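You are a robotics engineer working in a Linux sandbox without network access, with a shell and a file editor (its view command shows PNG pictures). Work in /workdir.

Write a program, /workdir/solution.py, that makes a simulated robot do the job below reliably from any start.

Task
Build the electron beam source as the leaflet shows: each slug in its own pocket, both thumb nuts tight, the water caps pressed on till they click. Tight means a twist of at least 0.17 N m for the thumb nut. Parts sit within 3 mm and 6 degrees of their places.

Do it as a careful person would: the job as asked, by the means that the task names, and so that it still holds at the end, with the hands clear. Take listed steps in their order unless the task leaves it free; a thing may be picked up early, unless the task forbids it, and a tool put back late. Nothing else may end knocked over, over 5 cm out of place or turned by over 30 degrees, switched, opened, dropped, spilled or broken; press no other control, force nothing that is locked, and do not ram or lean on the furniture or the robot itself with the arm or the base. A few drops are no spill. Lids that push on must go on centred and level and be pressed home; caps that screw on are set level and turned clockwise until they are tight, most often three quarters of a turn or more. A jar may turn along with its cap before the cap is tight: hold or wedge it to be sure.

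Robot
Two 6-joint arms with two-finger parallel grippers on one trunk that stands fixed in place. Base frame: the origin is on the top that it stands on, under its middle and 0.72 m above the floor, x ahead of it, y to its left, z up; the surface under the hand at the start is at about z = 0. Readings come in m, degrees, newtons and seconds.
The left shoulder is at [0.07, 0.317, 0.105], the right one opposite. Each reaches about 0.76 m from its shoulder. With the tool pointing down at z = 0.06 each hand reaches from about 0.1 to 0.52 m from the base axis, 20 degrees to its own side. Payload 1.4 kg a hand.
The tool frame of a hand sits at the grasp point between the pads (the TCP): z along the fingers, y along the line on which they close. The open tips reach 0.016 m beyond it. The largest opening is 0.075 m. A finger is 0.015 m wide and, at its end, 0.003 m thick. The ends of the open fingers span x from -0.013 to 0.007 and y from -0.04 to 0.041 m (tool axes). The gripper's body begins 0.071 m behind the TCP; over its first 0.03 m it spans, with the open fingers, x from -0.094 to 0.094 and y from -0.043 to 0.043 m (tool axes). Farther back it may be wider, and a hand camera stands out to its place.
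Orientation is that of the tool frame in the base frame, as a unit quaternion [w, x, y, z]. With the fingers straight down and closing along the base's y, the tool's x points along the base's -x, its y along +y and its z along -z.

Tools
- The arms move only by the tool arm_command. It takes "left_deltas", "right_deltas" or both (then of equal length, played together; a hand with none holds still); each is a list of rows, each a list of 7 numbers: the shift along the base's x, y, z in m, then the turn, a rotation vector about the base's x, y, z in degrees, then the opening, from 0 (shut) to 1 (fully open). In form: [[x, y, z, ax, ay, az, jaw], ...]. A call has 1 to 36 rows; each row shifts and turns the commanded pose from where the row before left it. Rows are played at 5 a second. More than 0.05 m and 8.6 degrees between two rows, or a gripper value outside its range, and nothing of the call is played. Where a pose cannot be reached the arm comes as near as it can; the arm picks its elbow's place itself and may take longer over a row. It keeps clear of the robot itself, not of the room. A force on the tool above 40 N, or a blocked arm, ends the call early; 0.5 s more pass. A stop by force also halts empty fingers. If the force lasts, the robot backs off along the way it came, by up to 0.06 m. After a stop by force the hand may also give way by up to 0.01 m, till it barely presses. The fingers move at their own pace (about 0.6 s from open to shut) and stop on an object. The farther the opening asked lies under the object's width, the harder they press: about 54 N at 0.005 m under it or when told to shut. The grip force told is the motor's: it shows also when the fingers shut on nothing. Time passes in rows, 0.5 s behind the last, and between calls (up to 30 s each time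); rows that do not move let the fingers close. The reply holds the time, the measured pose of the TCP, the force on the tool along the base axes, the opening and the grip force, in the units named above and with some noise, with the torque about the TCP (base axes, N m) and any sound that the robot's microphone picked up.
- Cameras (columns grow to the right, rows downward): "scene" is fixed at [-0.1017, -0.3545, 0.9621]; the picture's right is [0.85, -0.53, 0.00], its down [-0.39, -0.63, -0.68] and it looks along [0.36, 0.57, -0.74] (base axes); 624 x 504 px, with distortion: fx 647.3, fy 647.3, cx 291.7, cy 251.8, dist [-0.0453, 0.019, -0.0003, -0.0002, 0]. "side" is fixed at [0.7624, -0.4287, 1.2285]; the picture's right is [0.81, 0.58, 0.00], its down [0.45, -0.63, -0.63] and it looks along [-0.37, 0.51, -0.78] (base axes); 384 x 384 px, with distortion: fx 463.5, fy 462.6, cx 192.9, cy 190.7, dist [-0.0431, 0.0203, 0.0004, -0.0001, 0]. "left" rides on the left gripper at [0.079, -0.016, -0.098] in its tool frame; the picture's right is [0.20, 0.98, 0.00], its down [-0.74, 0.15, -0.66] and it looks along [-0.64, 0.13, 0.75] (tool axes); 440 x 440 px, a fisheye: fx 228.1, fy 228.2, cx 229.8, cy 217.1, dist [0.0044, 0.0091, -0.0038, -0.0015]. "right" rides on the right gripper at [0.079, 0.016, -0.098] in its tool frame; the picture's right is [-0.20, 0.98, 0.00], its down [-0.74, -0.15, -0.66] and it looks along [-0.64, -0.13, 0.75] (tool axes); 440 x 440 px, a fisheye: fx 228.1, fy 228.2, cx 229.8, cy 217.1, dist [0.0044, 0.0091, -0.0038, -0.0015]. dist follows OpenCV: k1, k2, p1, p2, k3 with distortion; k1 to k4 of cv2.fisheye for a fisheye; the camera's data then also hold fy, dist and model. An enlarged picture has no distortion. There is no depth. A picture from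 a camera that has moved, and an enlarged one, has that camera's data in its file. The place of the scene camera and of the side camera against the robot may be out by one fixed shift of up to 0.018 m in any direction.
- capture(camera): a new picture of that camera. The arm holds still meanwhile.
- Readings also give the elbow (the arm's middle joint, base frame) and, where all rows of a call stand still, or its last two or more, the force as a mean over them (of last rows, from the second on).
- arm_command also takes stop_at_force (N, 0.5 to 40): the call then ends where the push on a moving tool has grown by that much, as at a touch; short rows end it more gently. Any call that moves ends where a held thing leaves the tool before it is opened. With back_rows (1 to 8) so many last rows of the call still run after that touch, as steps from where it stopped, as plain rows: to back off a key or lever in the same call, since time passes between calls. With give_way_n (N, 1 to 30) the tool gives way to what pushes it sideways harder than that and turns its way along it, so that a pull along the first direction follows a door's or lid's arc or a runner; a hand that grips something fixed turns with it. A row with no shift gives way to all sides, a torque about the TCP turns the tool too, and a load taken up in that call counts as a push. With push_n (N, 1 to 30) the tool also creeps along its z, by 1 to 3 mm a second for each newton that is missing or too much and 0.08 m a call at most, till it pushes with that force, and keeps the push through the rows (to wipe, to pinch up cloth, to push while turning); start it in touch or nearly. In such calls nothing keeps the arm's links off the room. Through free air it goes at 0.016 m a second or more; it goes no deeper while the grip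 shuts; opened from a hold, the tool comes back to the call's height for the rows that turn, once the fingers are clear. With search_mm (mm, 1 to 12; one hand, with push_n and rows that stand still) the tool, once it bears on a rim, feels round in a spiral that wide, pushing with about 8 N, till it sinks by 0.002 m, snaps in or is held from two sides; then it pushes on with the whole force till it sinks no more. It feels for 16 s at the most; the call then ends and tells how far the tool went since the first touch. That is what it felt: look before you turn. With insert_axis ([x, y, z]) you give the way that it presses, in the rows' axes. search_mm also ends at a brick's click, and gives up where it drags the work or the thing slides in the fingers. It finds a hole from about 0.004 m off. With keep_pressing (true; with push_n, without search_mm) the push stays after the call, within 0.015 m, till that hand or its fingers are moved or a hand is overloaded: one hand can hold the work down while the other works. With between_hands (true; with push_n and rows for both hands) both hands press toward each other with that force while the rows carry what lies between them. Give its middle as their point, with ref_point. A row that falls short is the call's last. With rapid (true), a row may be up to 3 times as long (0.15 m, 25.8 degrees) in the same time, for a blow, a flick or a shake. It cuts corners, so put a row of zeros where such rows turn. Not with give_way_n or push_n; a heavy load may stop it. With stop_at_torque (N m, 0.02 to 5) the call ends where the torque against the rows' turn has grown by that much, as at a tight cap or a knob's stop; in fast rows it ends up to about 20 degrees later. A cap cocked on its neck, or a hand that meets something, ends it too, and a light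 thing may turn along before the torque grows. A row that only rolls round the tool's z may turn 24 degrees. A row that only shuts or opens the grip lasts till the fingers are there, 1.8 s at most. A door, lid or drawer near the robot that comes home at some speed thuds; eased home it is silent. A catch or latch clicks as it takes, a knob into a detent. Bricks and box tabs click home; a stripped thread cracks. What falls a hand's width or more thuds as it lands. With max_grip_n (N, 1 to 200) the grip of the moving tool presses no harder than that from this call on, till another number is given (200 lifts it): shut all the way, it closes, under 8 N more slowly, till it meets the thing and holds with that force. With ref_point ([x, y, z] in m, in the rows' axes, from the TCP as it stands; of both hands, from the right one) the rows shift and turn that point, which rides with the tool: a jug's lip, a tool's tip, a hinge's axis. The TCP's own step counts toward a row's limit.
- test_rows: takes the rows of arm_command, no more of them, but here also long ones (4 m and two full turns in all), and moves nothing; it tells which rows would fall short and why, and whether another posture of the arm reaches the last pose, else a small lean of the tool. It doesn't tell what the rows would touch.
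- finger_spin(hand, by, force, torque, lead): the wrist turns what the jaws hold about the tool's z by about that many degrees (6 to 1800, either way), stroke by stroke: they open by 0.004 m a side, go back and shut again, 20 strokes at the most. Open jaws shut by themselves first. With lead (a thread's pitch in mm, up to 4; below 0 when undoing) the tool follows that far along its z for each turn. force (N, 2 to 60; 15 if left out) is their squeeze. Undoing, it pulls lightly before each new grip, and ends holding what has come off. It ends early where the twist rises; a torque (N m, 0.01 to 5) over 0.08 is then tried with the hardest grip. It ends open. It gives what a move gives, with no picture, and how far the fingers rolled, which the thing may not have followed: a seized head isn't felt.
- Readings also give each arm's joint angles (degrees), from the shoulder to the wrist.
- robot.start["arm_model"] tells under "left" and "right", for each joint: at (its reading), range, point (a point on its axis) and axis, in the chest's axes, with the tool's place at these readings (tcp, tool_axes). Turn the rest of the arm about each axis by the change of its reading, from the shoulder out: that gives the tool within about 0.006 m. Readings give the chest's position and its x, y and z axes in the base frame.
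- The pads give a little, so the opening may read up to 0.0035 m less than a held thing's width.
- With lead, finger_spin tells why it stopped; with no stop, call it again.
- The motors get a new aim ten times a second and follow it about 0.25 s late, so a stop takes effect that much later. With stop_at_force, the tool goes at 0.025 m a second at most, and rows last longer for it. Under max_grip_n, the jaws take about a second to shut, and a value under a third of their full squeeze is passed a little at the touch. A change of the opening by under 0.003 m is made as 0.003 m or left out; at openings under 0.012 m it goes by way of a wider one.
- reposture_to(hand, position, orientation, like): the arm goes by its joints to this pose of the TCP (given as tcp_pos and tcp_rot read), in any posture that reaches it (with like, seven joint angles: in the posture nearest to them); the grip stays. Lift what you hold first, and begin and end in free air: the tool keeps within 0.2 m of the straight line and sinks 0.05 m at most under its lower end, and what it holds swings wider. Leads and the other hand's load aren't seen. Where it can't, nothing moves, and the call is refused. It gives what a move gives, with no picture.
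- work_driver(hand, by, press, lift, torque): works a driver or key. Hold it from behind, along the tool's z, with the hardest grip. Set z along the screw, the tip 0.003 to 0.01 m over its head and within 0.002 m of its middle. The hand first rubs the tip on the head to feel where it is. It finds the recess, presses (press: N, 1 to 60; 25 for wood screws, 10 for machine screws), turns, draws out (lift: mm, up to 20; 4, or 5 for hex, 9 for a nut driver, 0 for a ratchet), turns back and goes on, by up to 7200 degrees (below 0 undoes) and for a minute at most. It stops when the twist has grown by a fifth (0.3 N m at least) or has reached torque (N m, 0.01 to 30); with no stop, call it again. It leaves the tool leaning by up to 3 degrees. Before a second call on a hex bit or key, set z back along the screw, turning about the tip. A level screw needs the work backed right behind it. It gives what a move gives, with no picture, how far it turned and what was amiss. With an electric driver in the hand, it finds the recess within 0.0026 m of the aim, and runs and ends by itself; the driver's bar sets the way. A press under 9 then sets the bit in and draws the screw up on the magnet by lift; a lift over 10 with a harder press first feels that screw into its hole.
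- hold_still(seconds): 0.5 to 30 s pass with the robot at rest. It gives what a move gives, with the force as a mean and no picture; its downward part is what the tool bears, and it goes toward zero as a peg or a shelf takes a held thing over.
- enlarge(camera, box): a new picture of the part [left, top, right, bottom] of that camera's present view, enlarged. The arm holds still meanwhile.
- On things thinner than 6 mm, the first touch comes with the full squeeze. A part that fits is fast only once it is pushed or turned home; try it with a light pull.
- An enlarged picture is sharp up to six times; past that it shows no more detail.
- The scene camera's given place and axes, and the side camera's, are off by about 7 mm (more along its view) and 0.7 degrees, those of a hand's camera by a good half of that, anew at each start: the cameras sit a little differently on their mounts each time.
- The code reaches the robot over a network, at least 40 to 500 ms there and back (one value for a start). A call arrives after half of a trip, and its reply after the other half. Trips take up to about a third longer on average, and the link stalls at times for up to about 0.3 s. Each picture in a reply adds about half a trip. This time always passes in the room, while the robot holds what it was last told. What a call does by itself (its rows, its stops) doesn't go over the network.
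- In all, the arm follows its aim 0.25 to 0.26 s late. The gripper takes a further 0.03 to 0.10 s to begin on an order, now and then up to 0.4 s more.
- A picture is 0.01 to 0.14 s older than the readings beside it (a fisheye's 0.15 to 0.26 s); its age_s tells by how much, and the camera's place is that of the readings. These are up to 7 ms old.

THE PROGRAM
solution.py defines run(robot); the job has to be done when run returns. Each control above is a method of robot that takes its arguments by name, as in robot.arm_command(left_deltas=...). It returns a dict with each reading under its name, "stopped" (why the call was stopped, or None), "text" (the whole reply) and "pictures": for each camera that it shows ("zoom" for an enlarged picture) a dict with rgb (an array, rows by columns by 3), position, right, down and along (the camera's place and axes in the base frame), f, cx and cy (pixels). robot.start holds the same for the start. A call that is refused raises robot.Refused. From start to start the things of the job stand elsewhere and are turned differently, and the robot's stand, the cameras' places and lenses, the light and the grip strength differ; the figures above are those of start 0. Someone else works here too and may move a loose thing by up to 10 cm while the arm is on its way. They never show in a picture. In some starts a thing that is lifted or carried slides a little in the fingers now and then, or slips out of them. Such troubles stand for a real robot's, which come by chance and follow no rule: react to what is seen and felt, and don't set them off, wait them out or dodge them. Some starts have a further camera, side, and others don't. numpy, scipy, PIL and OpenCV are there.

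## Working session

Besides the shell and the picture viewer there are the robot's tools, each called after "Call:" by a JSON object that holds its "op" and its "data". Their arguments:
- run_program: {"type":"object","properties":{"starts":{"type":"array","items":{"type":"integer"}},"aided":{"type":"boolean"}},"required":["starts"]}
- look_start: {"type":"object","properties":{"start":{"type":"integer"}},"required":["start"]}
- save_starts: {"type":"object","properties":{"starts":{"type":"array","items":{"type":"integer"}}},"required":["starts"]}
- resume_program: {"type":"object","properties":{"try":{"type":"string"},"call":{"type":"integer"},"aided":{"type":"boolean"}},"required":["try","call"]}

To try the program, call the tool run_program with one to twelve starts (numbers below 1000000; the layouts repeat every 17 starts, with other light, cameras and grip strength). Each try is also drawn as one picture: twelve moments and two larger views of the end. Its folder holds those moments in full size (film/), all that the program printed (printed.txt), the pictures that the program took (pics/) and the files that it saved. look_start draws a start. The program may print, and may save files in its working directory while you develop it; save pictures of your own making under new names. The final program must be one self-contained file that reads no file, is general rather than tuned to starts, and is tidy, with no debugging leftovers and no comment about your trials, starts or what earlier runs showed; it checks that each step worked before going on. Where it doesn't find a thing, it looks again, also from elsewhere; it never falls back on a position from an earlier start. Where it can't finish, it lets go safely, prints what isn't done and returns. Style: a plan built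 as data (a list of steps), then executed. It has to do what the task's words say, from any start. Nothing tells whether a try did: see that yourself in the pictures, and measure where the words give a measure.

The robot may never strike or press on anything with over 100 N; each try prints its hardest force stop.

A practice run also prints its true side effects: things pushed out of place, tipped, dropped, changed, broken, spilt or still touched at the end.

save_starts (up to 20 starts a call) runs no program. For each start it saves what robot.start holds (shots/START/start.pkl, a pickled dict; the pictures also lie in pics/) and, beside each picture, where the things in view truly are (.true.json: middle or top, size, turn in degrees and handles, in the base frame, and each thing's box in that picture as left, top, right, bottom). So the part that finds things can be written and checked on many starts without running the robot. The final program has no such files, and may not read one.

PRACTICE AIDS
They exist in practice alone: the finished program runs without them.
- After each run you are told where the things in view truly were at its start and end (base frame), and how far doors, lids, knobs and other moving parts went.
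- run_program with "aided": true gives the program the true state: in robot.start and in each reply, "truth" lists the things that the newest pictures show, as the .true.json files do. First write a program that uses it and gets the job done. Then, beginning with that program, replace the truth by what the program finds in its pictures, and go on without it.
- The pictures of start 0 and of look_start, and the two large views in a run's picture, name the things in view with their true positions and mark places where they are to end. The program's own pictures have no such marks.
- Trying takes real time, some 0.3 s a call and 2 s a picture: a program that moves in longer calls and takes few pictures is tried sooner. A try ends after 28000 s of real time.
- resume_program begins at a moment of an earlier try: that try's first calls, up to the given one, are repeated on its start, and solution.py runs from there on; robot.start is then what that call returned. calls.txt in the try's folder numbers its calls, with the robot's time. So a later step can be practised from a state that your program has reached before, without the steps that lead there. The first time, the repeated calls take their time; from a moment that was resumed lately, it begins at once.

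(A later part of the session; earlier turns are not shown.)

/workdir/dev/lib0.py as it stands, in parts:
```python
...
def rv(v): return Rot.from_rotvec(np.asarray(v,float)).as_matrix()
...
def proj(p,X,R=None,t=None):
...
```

View /workdir/pics/a.png

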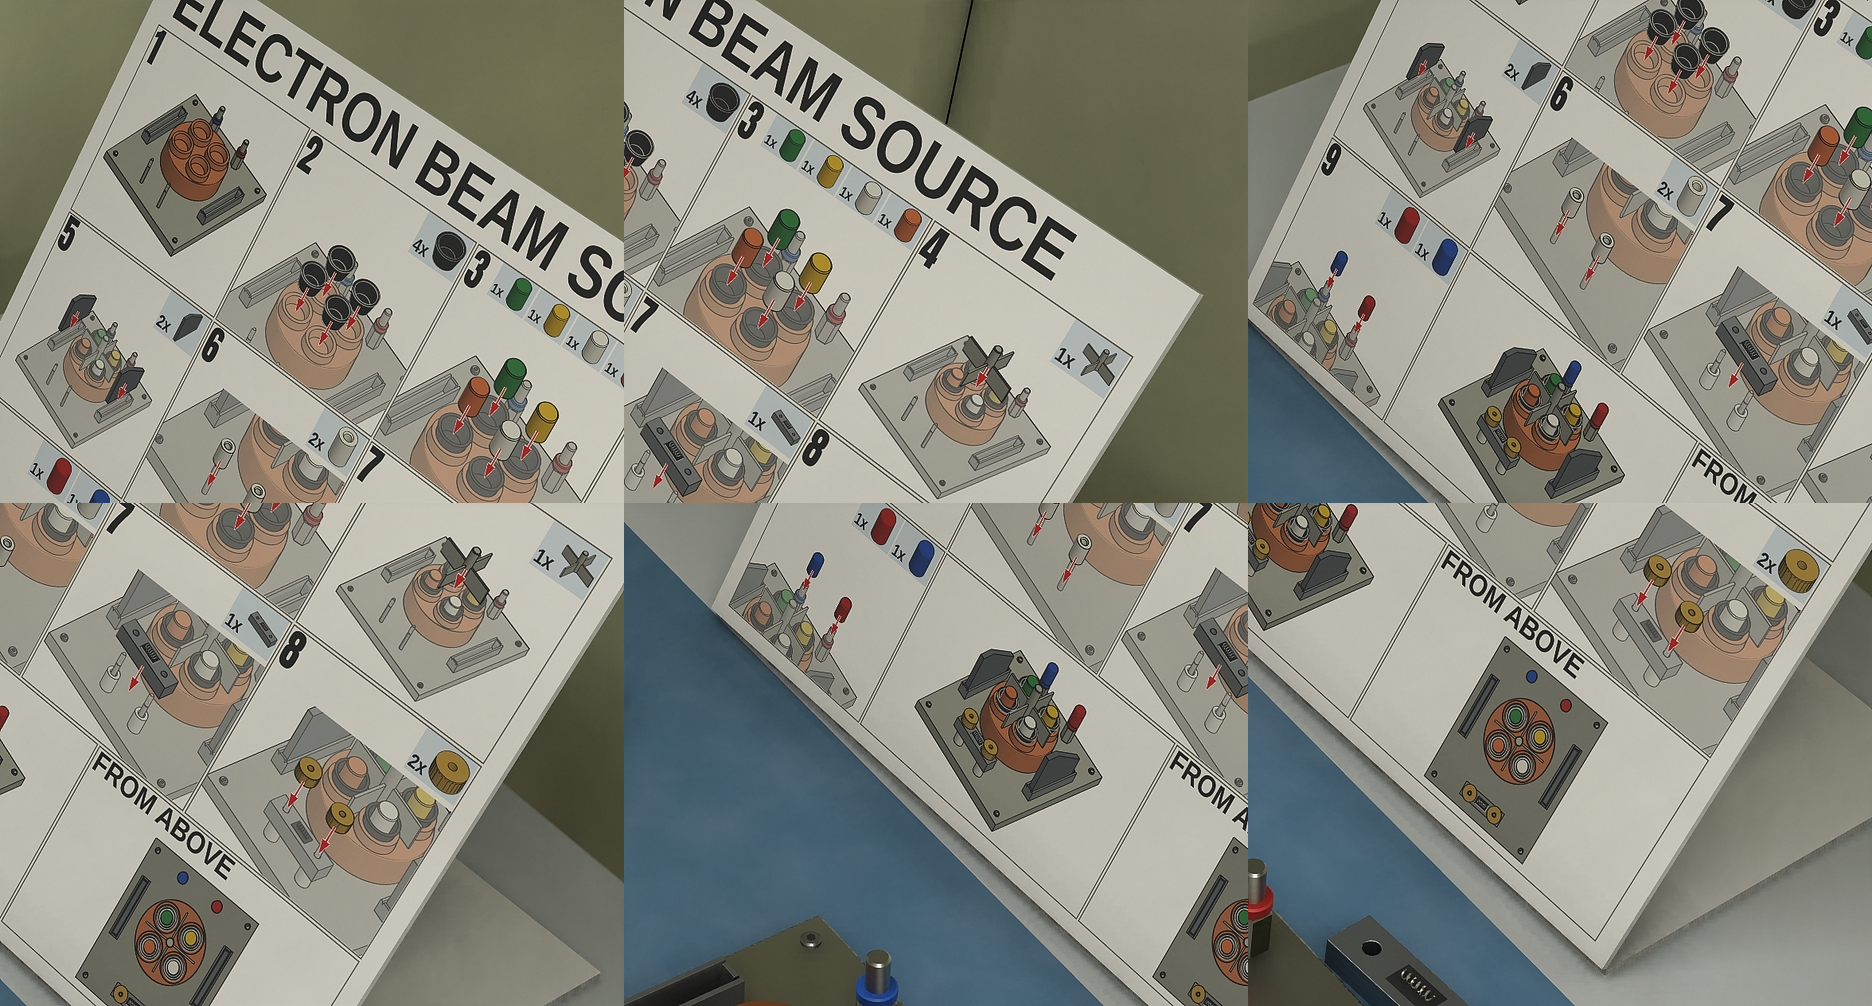

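```bash
cd /workdir/dev; cat > v1.py <<'E'
from lib0 import *
D,F=pickle.load(open('../runs/006_start0/d.pkl','rb'))
idx=[int(a) for a in sys.argv[1:]]
ims=[D[i]['z']['rgb'][...,::-1] for i in idx]
while len(ims)%4: ims.append(ims[0]*0)
cv2.imwrite('../pics/a.png',np.vstack([np.hstack(ims[i:i+4]) for i in range(0,len(ims),4)]))
for i in idx: print(i,D[i]['name'],D[i]['z']['f'],np.round(D[i]['z']['position'],3),D[i]['c'])
E
python v1.py 15 17 19 21 22 23 24 25 26 27 28 30
```

```text
15 liner 961.3 [0.103 0.293 0.179] [0.199 0.286 0.009]
17 liner 830.3 [0.176 0.41  0.189] [0.199 0.286 0.009]
19 slug 1011.2 [0.288 0.364 0.183] [0.343 0.458 0.012]
21 slug 1057.9 [0.284 0.502 0.191] [0.343 0.458 0.012]
22 cross 404.8 [0.298 0.433 0.184] [0.309 0.556 0.02 ]
23 cross 458.6 [0.437 0.45  0.191] [0.309 0.556 0.02 ]
24 cross 325.3 [0.257 0.561 0.192] [0.309 0.556 0.02 ]
25 pole 182.5 [0.391 0.172 0.179] [0.455 0.11  0.035]
26 pole 102.6 [0.402 0.121 0.182] [0.455 0.11  0.035]
27 pole 278.1 [0.448 0.25  0.181] [0.455 0.11  0.035]
28 ins 1387.3 [0.219 0.126 0.169] [ 0.305 -0.021  0.009]
30 ins 1641.4 [0.358 0.159 0.177] [ 0.305 -0.021  0.009]
```

View /workdir/pics/a.png

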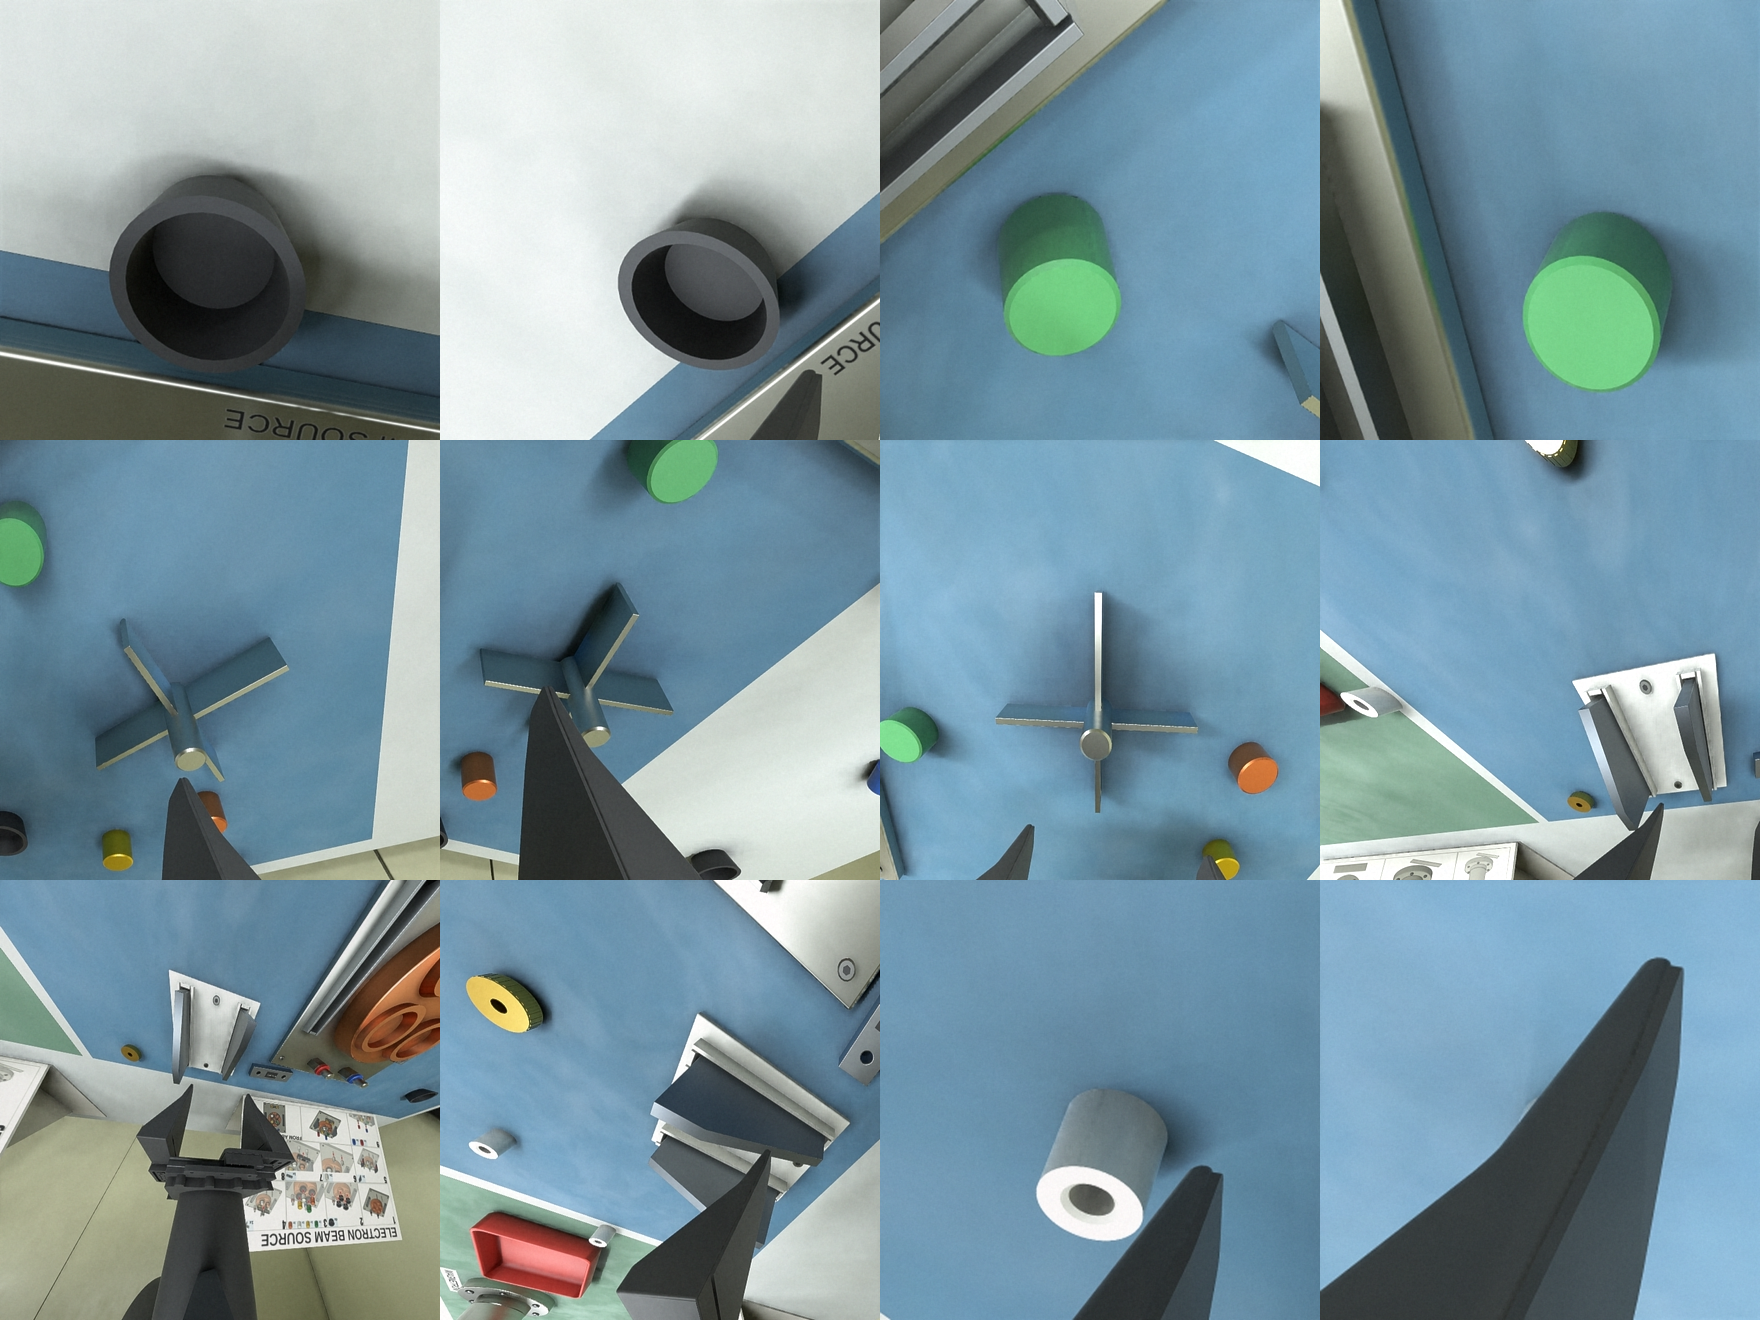

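```bash
cd /workdir/dev; python v1.py 31 32 33 34 35 36 37 38 39 40 0 5; cd ..; python -c "
import cv2,numpy as np
ims=[cv2.imread(f'runs/002_start0/pics/00{i}_zoom.png') for i in (8,9)]
a=cv2.imread('runs/002_start0/pics/006_zoom.png')[110:350,260:520]
a=cv2.resize(a,(545,503),interpolation=cv2.INTER_CUBIC)
cv2.imwrite('pics/b.png',np.hstack(ims+[a]))"
```

```text
31 emit 624.7 [0.353 0.249 0.173] [0.485 0.235 0.007]
32 emit 574.1 [0.462 0.135 0.185] [0.485 0.235 0.007]
33 emit 549.8 [0.432 0.372 0.184] [0.485 0.235 0.007]
34 nut 1353.6 [0.2   0.216 0.175] [0.317 0.106 0.007]
35 nut 1079.9 [0.241 0.062 0.184] [0.317 0.106 0.007]
36 nut 1407.4 [0.328 0.286 0.183] [0.317 0.106 0.007]
37 red 1043.7 [0.116 0.264 0.174] [0.205 0.113 0.008]
38 red 843.8 [0.121 0.11  0.176] [0.205 0.113 0.008]
39 red 1243.5 [0.256 0.294 0.177] [0.205 0.113 0.008]
40 red 454.9 [0.246 0.135 0.204] [0.205 0.113 0.008]
0 stud 1433.2 [0.11  0.288 0.173] [0.252 0.351 0.045]
5 nip 1085.9 [0.396 0.239 0.18 ] [0.445 0.36  0.04 ]
```

View /workdir/pics/a.png

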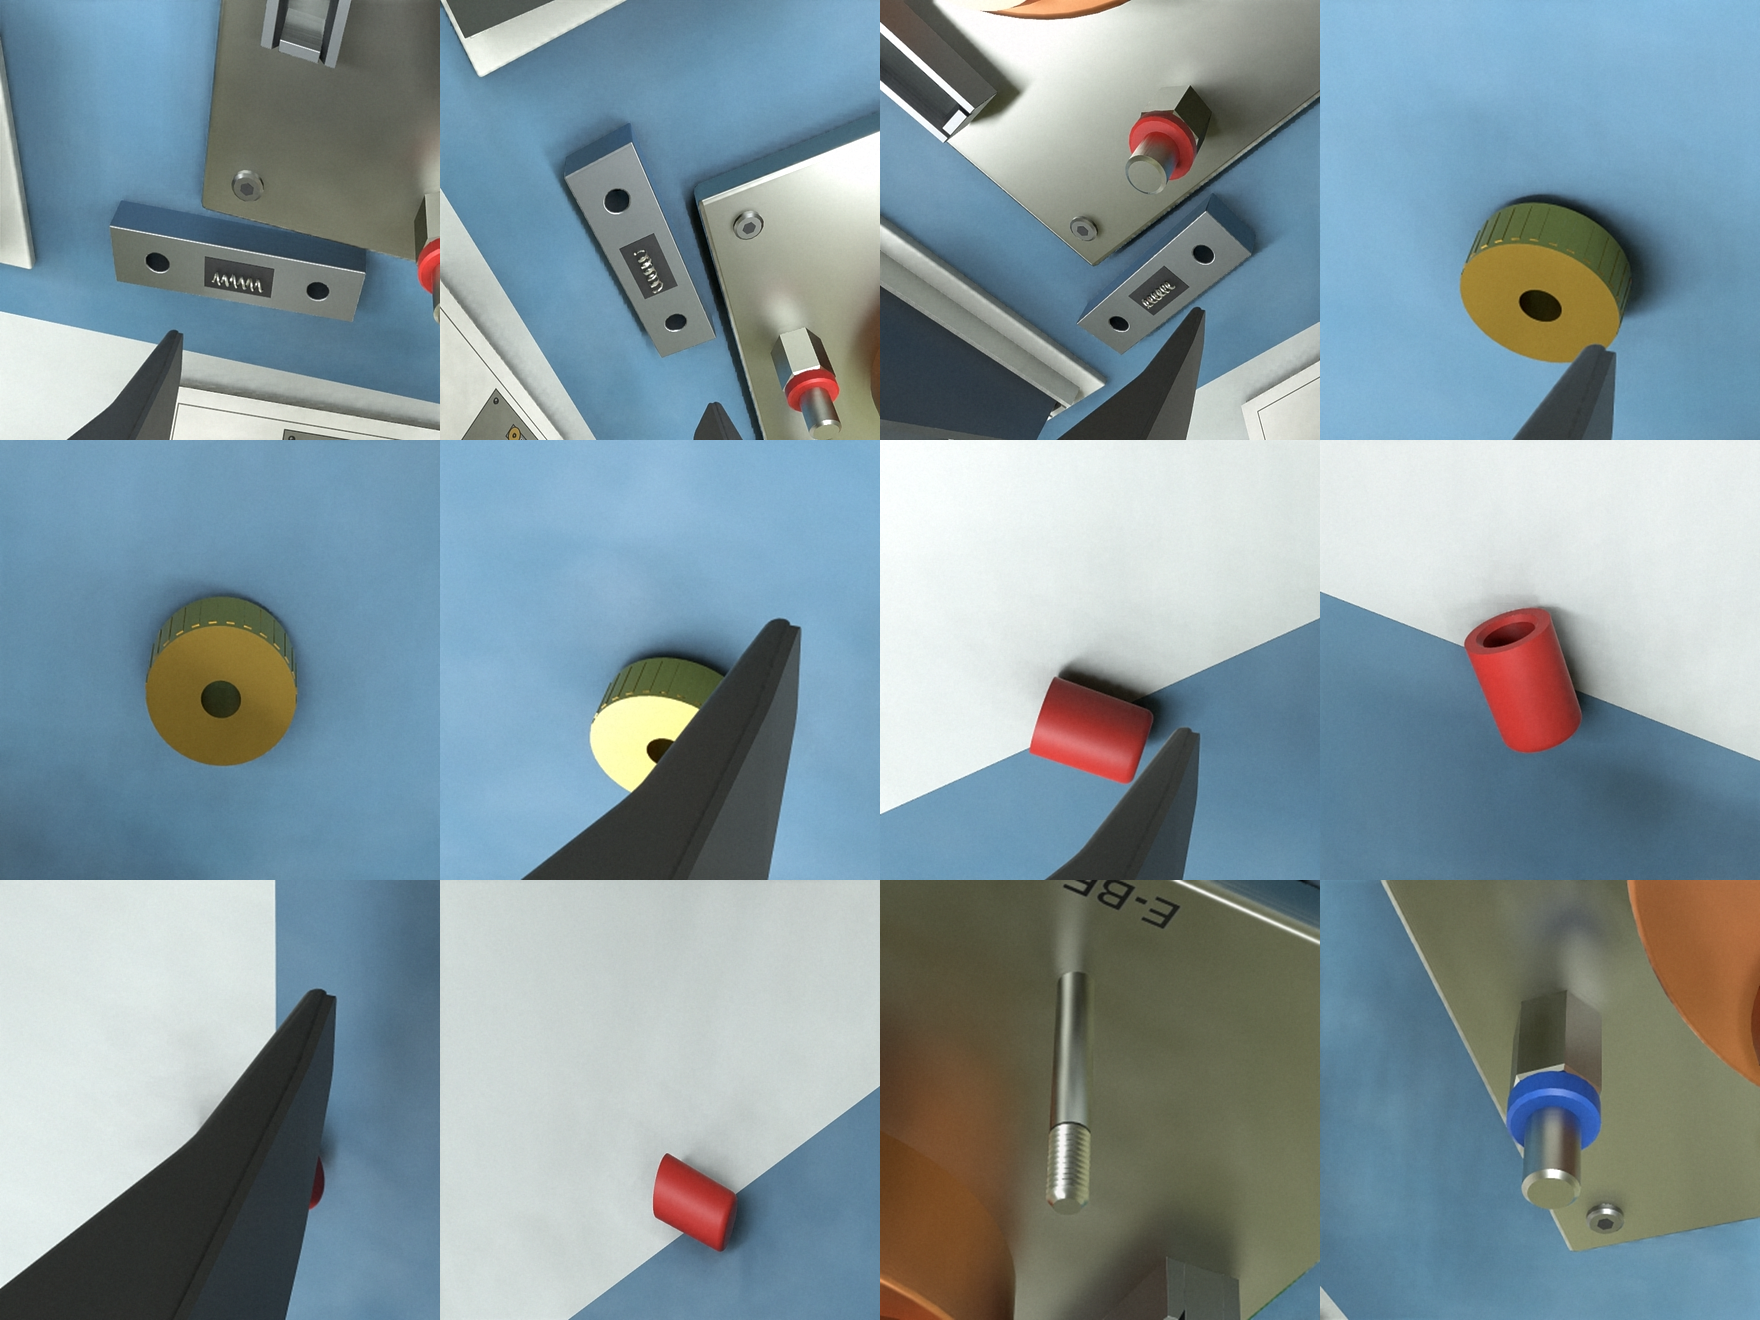

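View /workdir/pics/b.png

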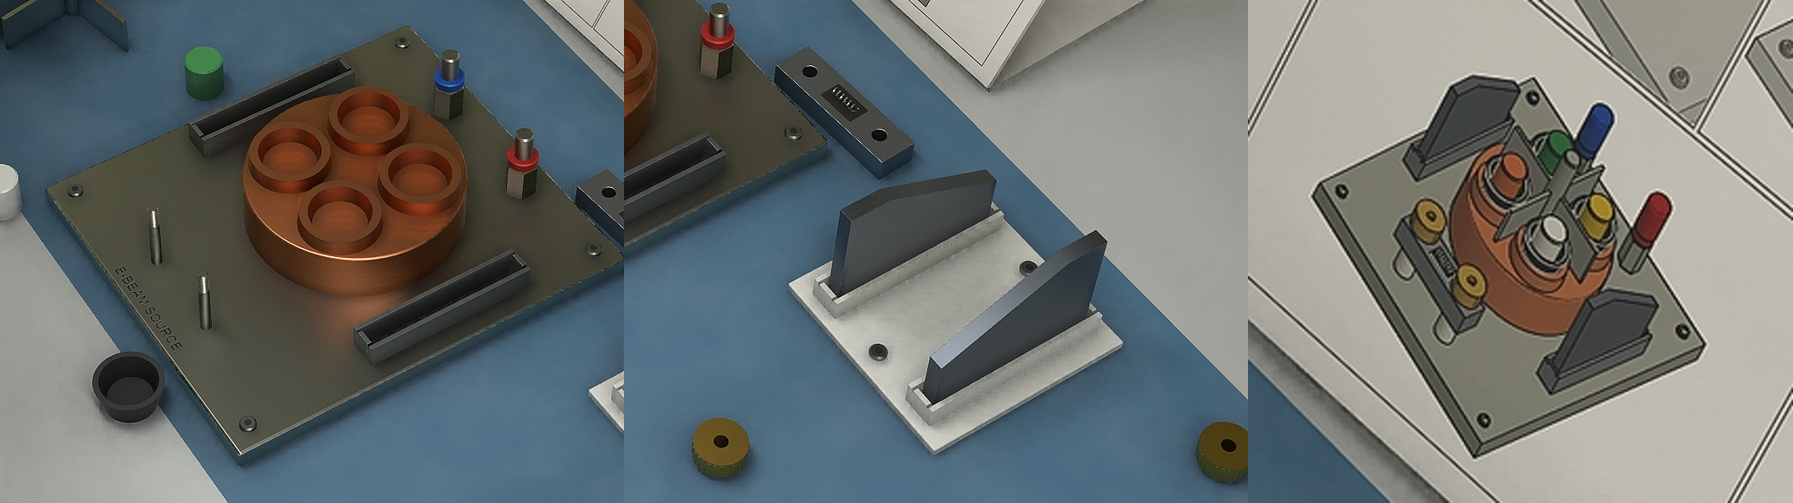

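```bash
cd /workdir/dev; cat > v2.py <<'E'
from lib0 import *
import json
def load(n):
    j=json.load(open(f'../runs/002_start0/pics/00{n}_zoom.json')); j['rgb']=cv2.imread(f'../runs/002_start0/pics/00{n}_zoom.png'); return j
p=load(1); print({k:v for k,v in p.items() if k!='rgb'})
cv2.imwrite('../pics/a.png',p['rgb'])
E
python v2.py; cat room.py
```

```text
{'position': [-0.1017, -0.3545, 0.9621], 'right': [0.8495, -0.5276, 0.0], 'down': [-0.389, -0.6264, -0.6755], 'along': [0.3564, 0.5738, -0.7374], 'f': 1343.4, 'cx': 53.4, 'cy': 465.0, 'age_s': 0.125}
from ba import *
v=np.array(list(PAR.values()),float)
ims=[]
for i in (0,2,7,14,9,15):
    st=pickle.load(open(f'../shots/{i}/start.pkl','rb')); T=json.load(open(f'../shots/{i}/pics/000_scene.true.json'))['things']
    pole=[t for t in T if t['name']=='pole piece'][0]['centre']; O=np.array([pole[0]-.11,pole[1]+.18,0])
    p=st['pictures']['scene']; R,t=camR(p),(p['position']-O)*1000
    R=coarse(p,v,R,t,25); R,t=fitpose([p],v,R,t,[4,3,2])
    x,y=np.meshgrid(np.arange(700,-600,-2.),np.arange(700,-900,-2.),indexing='ij'); u=proj(p,np.stack([x,y,0*x],-1),R,t).astype(np.float32)
    im=cv2.remap(p['rgb'][...,::-1].copy(),u[...,0],u[...,1],cv2.INTER_LINEAR)
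    for k in range(-900,701,100):
        im[:,(700-k)//2%800][::4]=(0,0,255) if k else (0,255,255)
        if k>-600: im[(700-k)//2][::4]=(0,0,255) if k else (0,255,255)
    cv2.putText(im,f'{i} {O[:2].round(3)}',(10,30),0,.8,(255,255,255),2); ims.append(im)
cv2.imwrite('../pics/a.png',cv2.resize(np.vstack([np.hstack(ims[:3]),np.hstack(ims[3:])]),None,fx=.82,fy=.82,interpolation=cv2.INTER_AREA))
```

View /workdir/pics/a.png

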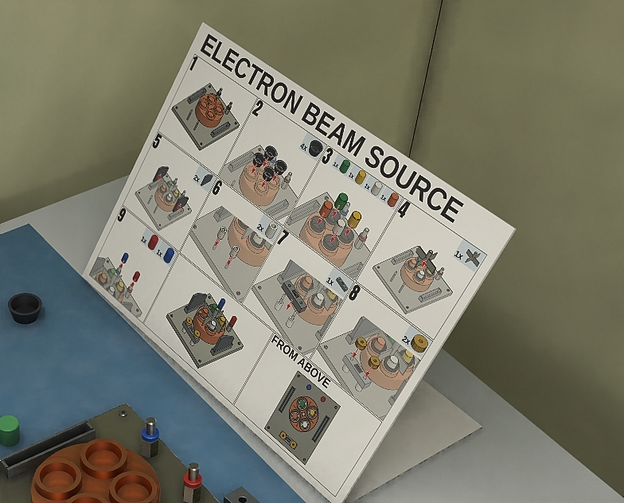

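```bash
cd /workdir/dev; cat > v2.py <<'E'
from lib0 import *
import json
from scipy.optimize import least_squares
def load(n):
    j=json.load(open(f'../runs/002_start0/pics/00{n}_zoom.json')); j['rgb']=cv2.imread(f'../runs/002_start0/pics/00{n}_zoom.png'); return j
n=lambda p,u:(np.array(u)-[p['cx'],p['cy']])/p['f']
P={i:load(i) for i in range(1,8)}
C=np.array([n(P[1],(203,22)),n(P[3],(578,292)),n(P[7],(300,467)),n(P[6],(88,106))])
def X(v):
    R=rv([0,0,v[2]]); up=R@[np.sin(v[3]),0,np.cos(v[3])]; le=R@[0,1,0]; o=np.array([v[0],v[1],0.002])
    return np.array([o+le*v[4]/2+up*v[5],o-le*v[4]/2+up*v[5],o-le*v[4]/2,o+le*v[4]/2])
f=lambda v:(n(P[1],proj(P[1],X(v)))-C).ravel()*1343
s=least_squares(f,[.55,.4,0,.3,.35,.28]); print(s.x,np.degrees(s.x[2:4]),s.fun.round(1))
W,H=1600,int(1600*s.x[5]/s.x[4])
Hm=cv2.getPerspectiveTransform(np.float32([[0,0],[W,0],[W,H],[0,H]]),C.astype(np.float32))
out=np.zeros((H,W,3),np.uint8)
for i in range(1,8):
    K=np.array([[P[i]['f'],0,P[i]['cx']],[0,P[i]['f'],P[i]['cy']],[0,0,1]])
    im=cv2.warpPerspective(P[i]['rgb'],K@Hm,(W,H),flags=cv2.WARP_INVERSE_MAP|cv2.INTER_CUBIC); m=cv2.erode((im.sum(2)>0).astype(np.uint8),np.ones((9,9)))>0
    out[m]=im[m]
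cv2.imwrite('../pics/a.png',out); cv2.imwrite('../pics/leaflet0.png',out)
E
python v2.py
```

```text
[0.54017599 0.41582228 0.03060486 0.54472389 0.40957293 0.30565954] [ 1.7535293  31.21037971] [ 5.9 -2.  -5.9  0.6  5.9  0.9 -5.7  0.3]
```

View /workdir/pics/a.png

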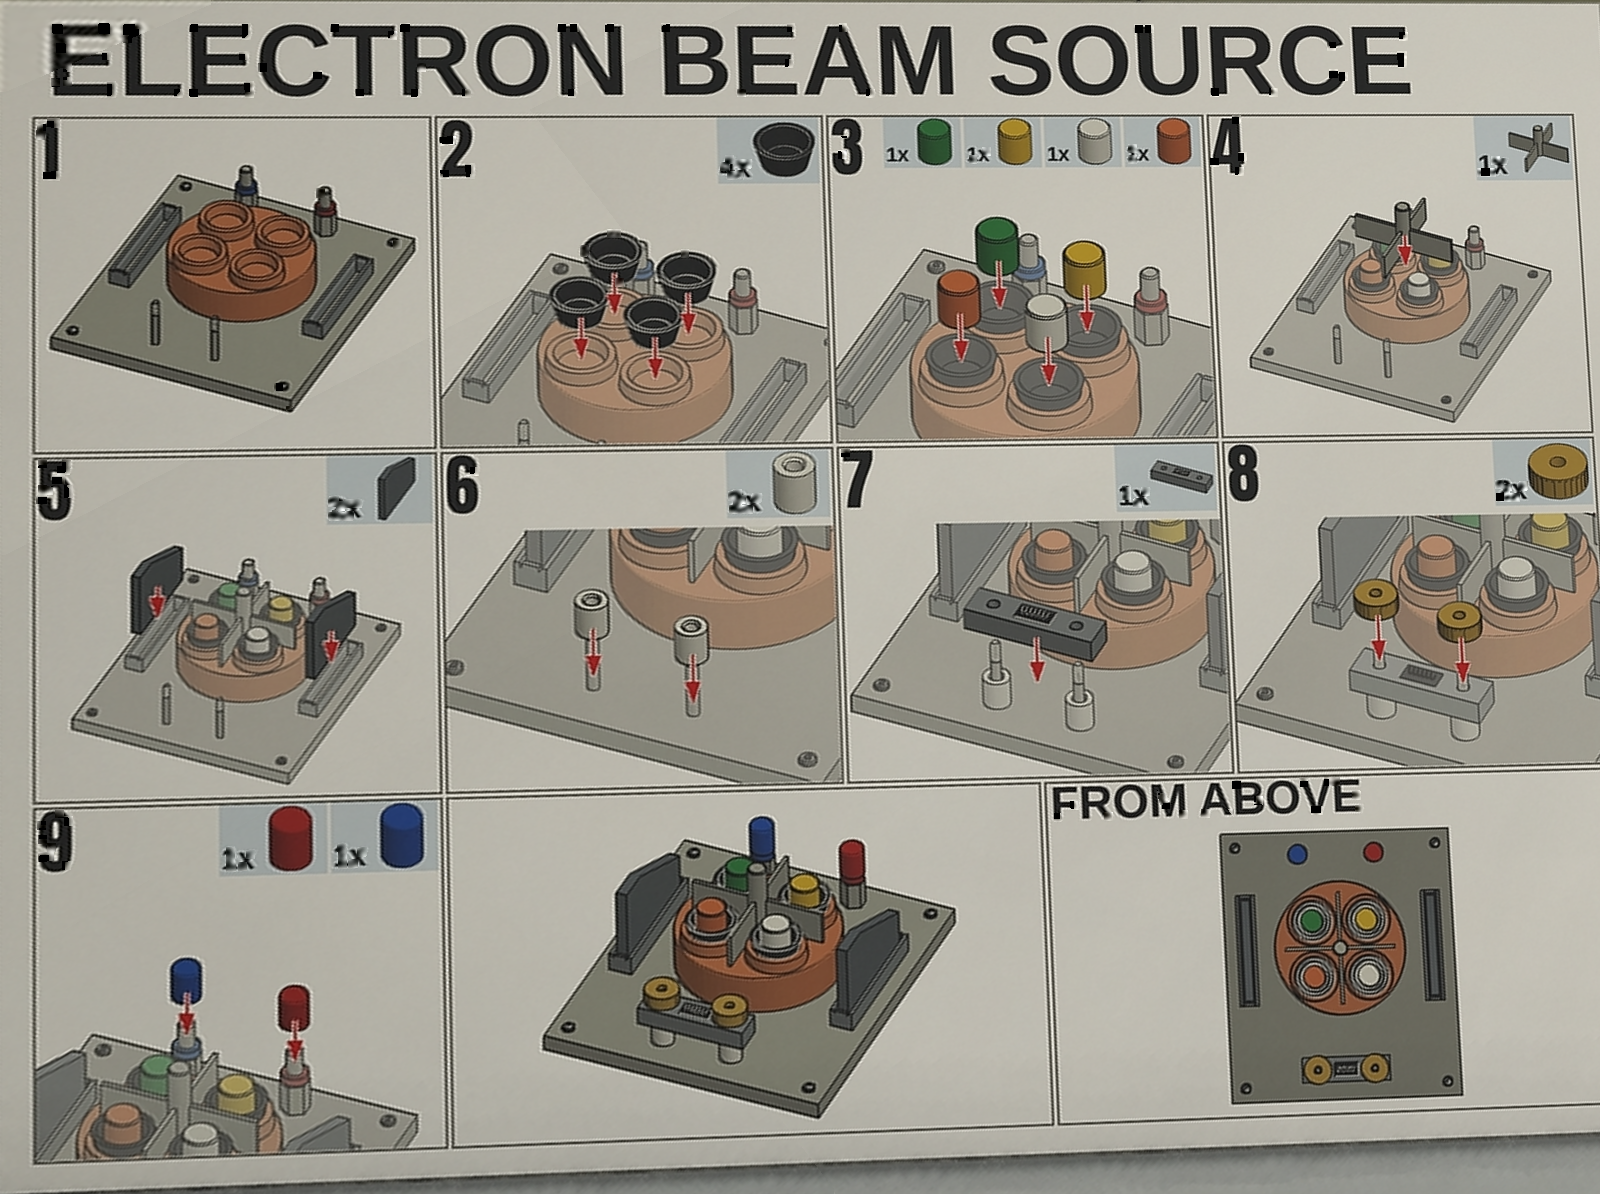

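```bash
cd /workdir
cd dev; cat fing.py; cat e2.py | tail -12; python - <<'E'
from lib0 import *
D,F=pickle.load(open('../runs/006_start0/d.pkl','rb'))
print(type(F[0]), F[0].keys() if isinstance(F[0],dict) else len(F[0]))
E
```

```text
from ba import *
exec(open('kin.py').read())
v=np.array(list(PAR.values()),float)
D,G=pickle.load(open('../runs/007_start1/d.pkl','rb'))
st=pickle.load(open('../shots/1/start.pkl','rb')); O=np.array([.345,.025,0]); p=st['pictures']['scene']; R,t=camR(p),(p['position']-O)*1000
R=coarse(p,v,R,t,25); R,t=fitpose([p],v,R,t,[4,3,2,2]); print(t-(p['position']-O)*1000,logd(R@camR(p).T))
ims=[]
for j,ax in((1,'y'),(3,'x'),(5,'y'),(7,'x')):
    g=G[j]; q=canon('left',g['r']['left_joint angles']); P,Rt=fk('left',q+np.radians([.61,-.24,.68,2.99,.05,-1.3])); P=(P-O)*1000+[11.63,-3.22,-4.7]
    a,z=np.meshgrid(np.arange(-130,130,.4),np.arange(-290,30,.4)); w=g['r']['left_width']*500
    e=(t-P)@Rt; print(e,w)
    X=np.stack([0*a,a,z],-1) if ax=='y' else np.stack([a,0*a+np.sign(e[1])*w,z],-1)
    u=proj(g['z'],X@Rt.T+P,R,t).astype(np.float32); im=cv2.remap(g['z']['rgb'][...,::-1].copy(),u[...,0],u[...,1],cv2.INTER_CUBIC)
    u=proj(G[j+1]['z'],X@Rt.T+P,R,t).astype(np.float32); im2=cv2.remap(G[j+1]['z']['rgb'][...,::-1].copy(),u[...,0],u[...,1],cv2.INTER_CUBIC); m=((u>1)&(u<[622,501])).all(-1); im[m]=im2[m]
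    im=(255*(im/255.)**.6).astype(np.uint8)
    for k in range(-280,130,20):
        if k>-130: im[::3,int((k+130)/.4)]=(0,0,255) if k else (0,255,255)
        if k<30: im[int((k+290)/.4),::3]=(0,0,255) if k else (0,255,255)
    ims.append(im)
cv2.imwrite('../pics/a.png',np.hstack([ims[0],ims[1],ims[3]]))
                p=c-look*d-R@A.tc
                if p[2]>0.095: break
            if not pathok(A,p,R) or p[0]>0.47: print(name,yaw,'no'); continue
            A.go(p,R); A.r=robot.hold_still(seconds=0.5)
            z=A.zoom(box(c+[0,0,0],[h*.8+.004]*3))
            D.append(dict(name=name,c=c,r={k:v for k,v in A.r.items() if k!='pictures'},z=z,w=A.snap()))
    A.go([0.36,0.35,0.13],DOWN); F=[]
    for jaw in (1,0.7,0.5,0.3,0.12,0):
        A.go(jaw=jaw); A.r=robot.hold_still(seconds=0.5)
        F.append(dict(r={k:v for k,v in A.r.items() if k!='pictures'},z=robot.enlarge(camera='left',box=[130,150,330,350])['pictures']['zoom'],w=A.snap()))
    pickle.dump((D,F),open('d.pkl','wb'))
    print(len(D))
<class 'dict'> dict_keys(['r', 'z', 'w'])
```

```bash
cd /workdir/dev; python - <<'E'
from lib0 import *
D,F=pickle.load(open('../runs/006_start0/d.pkl','rb'))
ims=[(255*(F[i]['z']['rgb'][...,::-1]/255.)**.6).astype(np.uint8) for i in (0,2,4,5)]+[F[0]['w']['rgb'][...,::-1],F[3]['w']['rgb'][...,::-1]]
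ims=[cv2.resize(i,None,fx=1.45,fy=1.45,interpolation=cv2.INTER_CUBIC) for i in ims]
cv2.imwrite('../pics/a.png',np.vstack([np.hstack(ims[:3]),np.hstack(ims[3:])]))
for f in F: print(f['r']['left_width'],f['z']['f'],f['z']['cx'],f['z']['cy'])
E
```

```text
0.0751 412.1 219.3 140.4
0.0529 412.1 219.3 140.4
0.0381 412.1 219.3 140.4
0.0229 412.1 219.3 140.4
0.01 412.1 219.3 140.4
0.0 412.1 219.3 140.4
```

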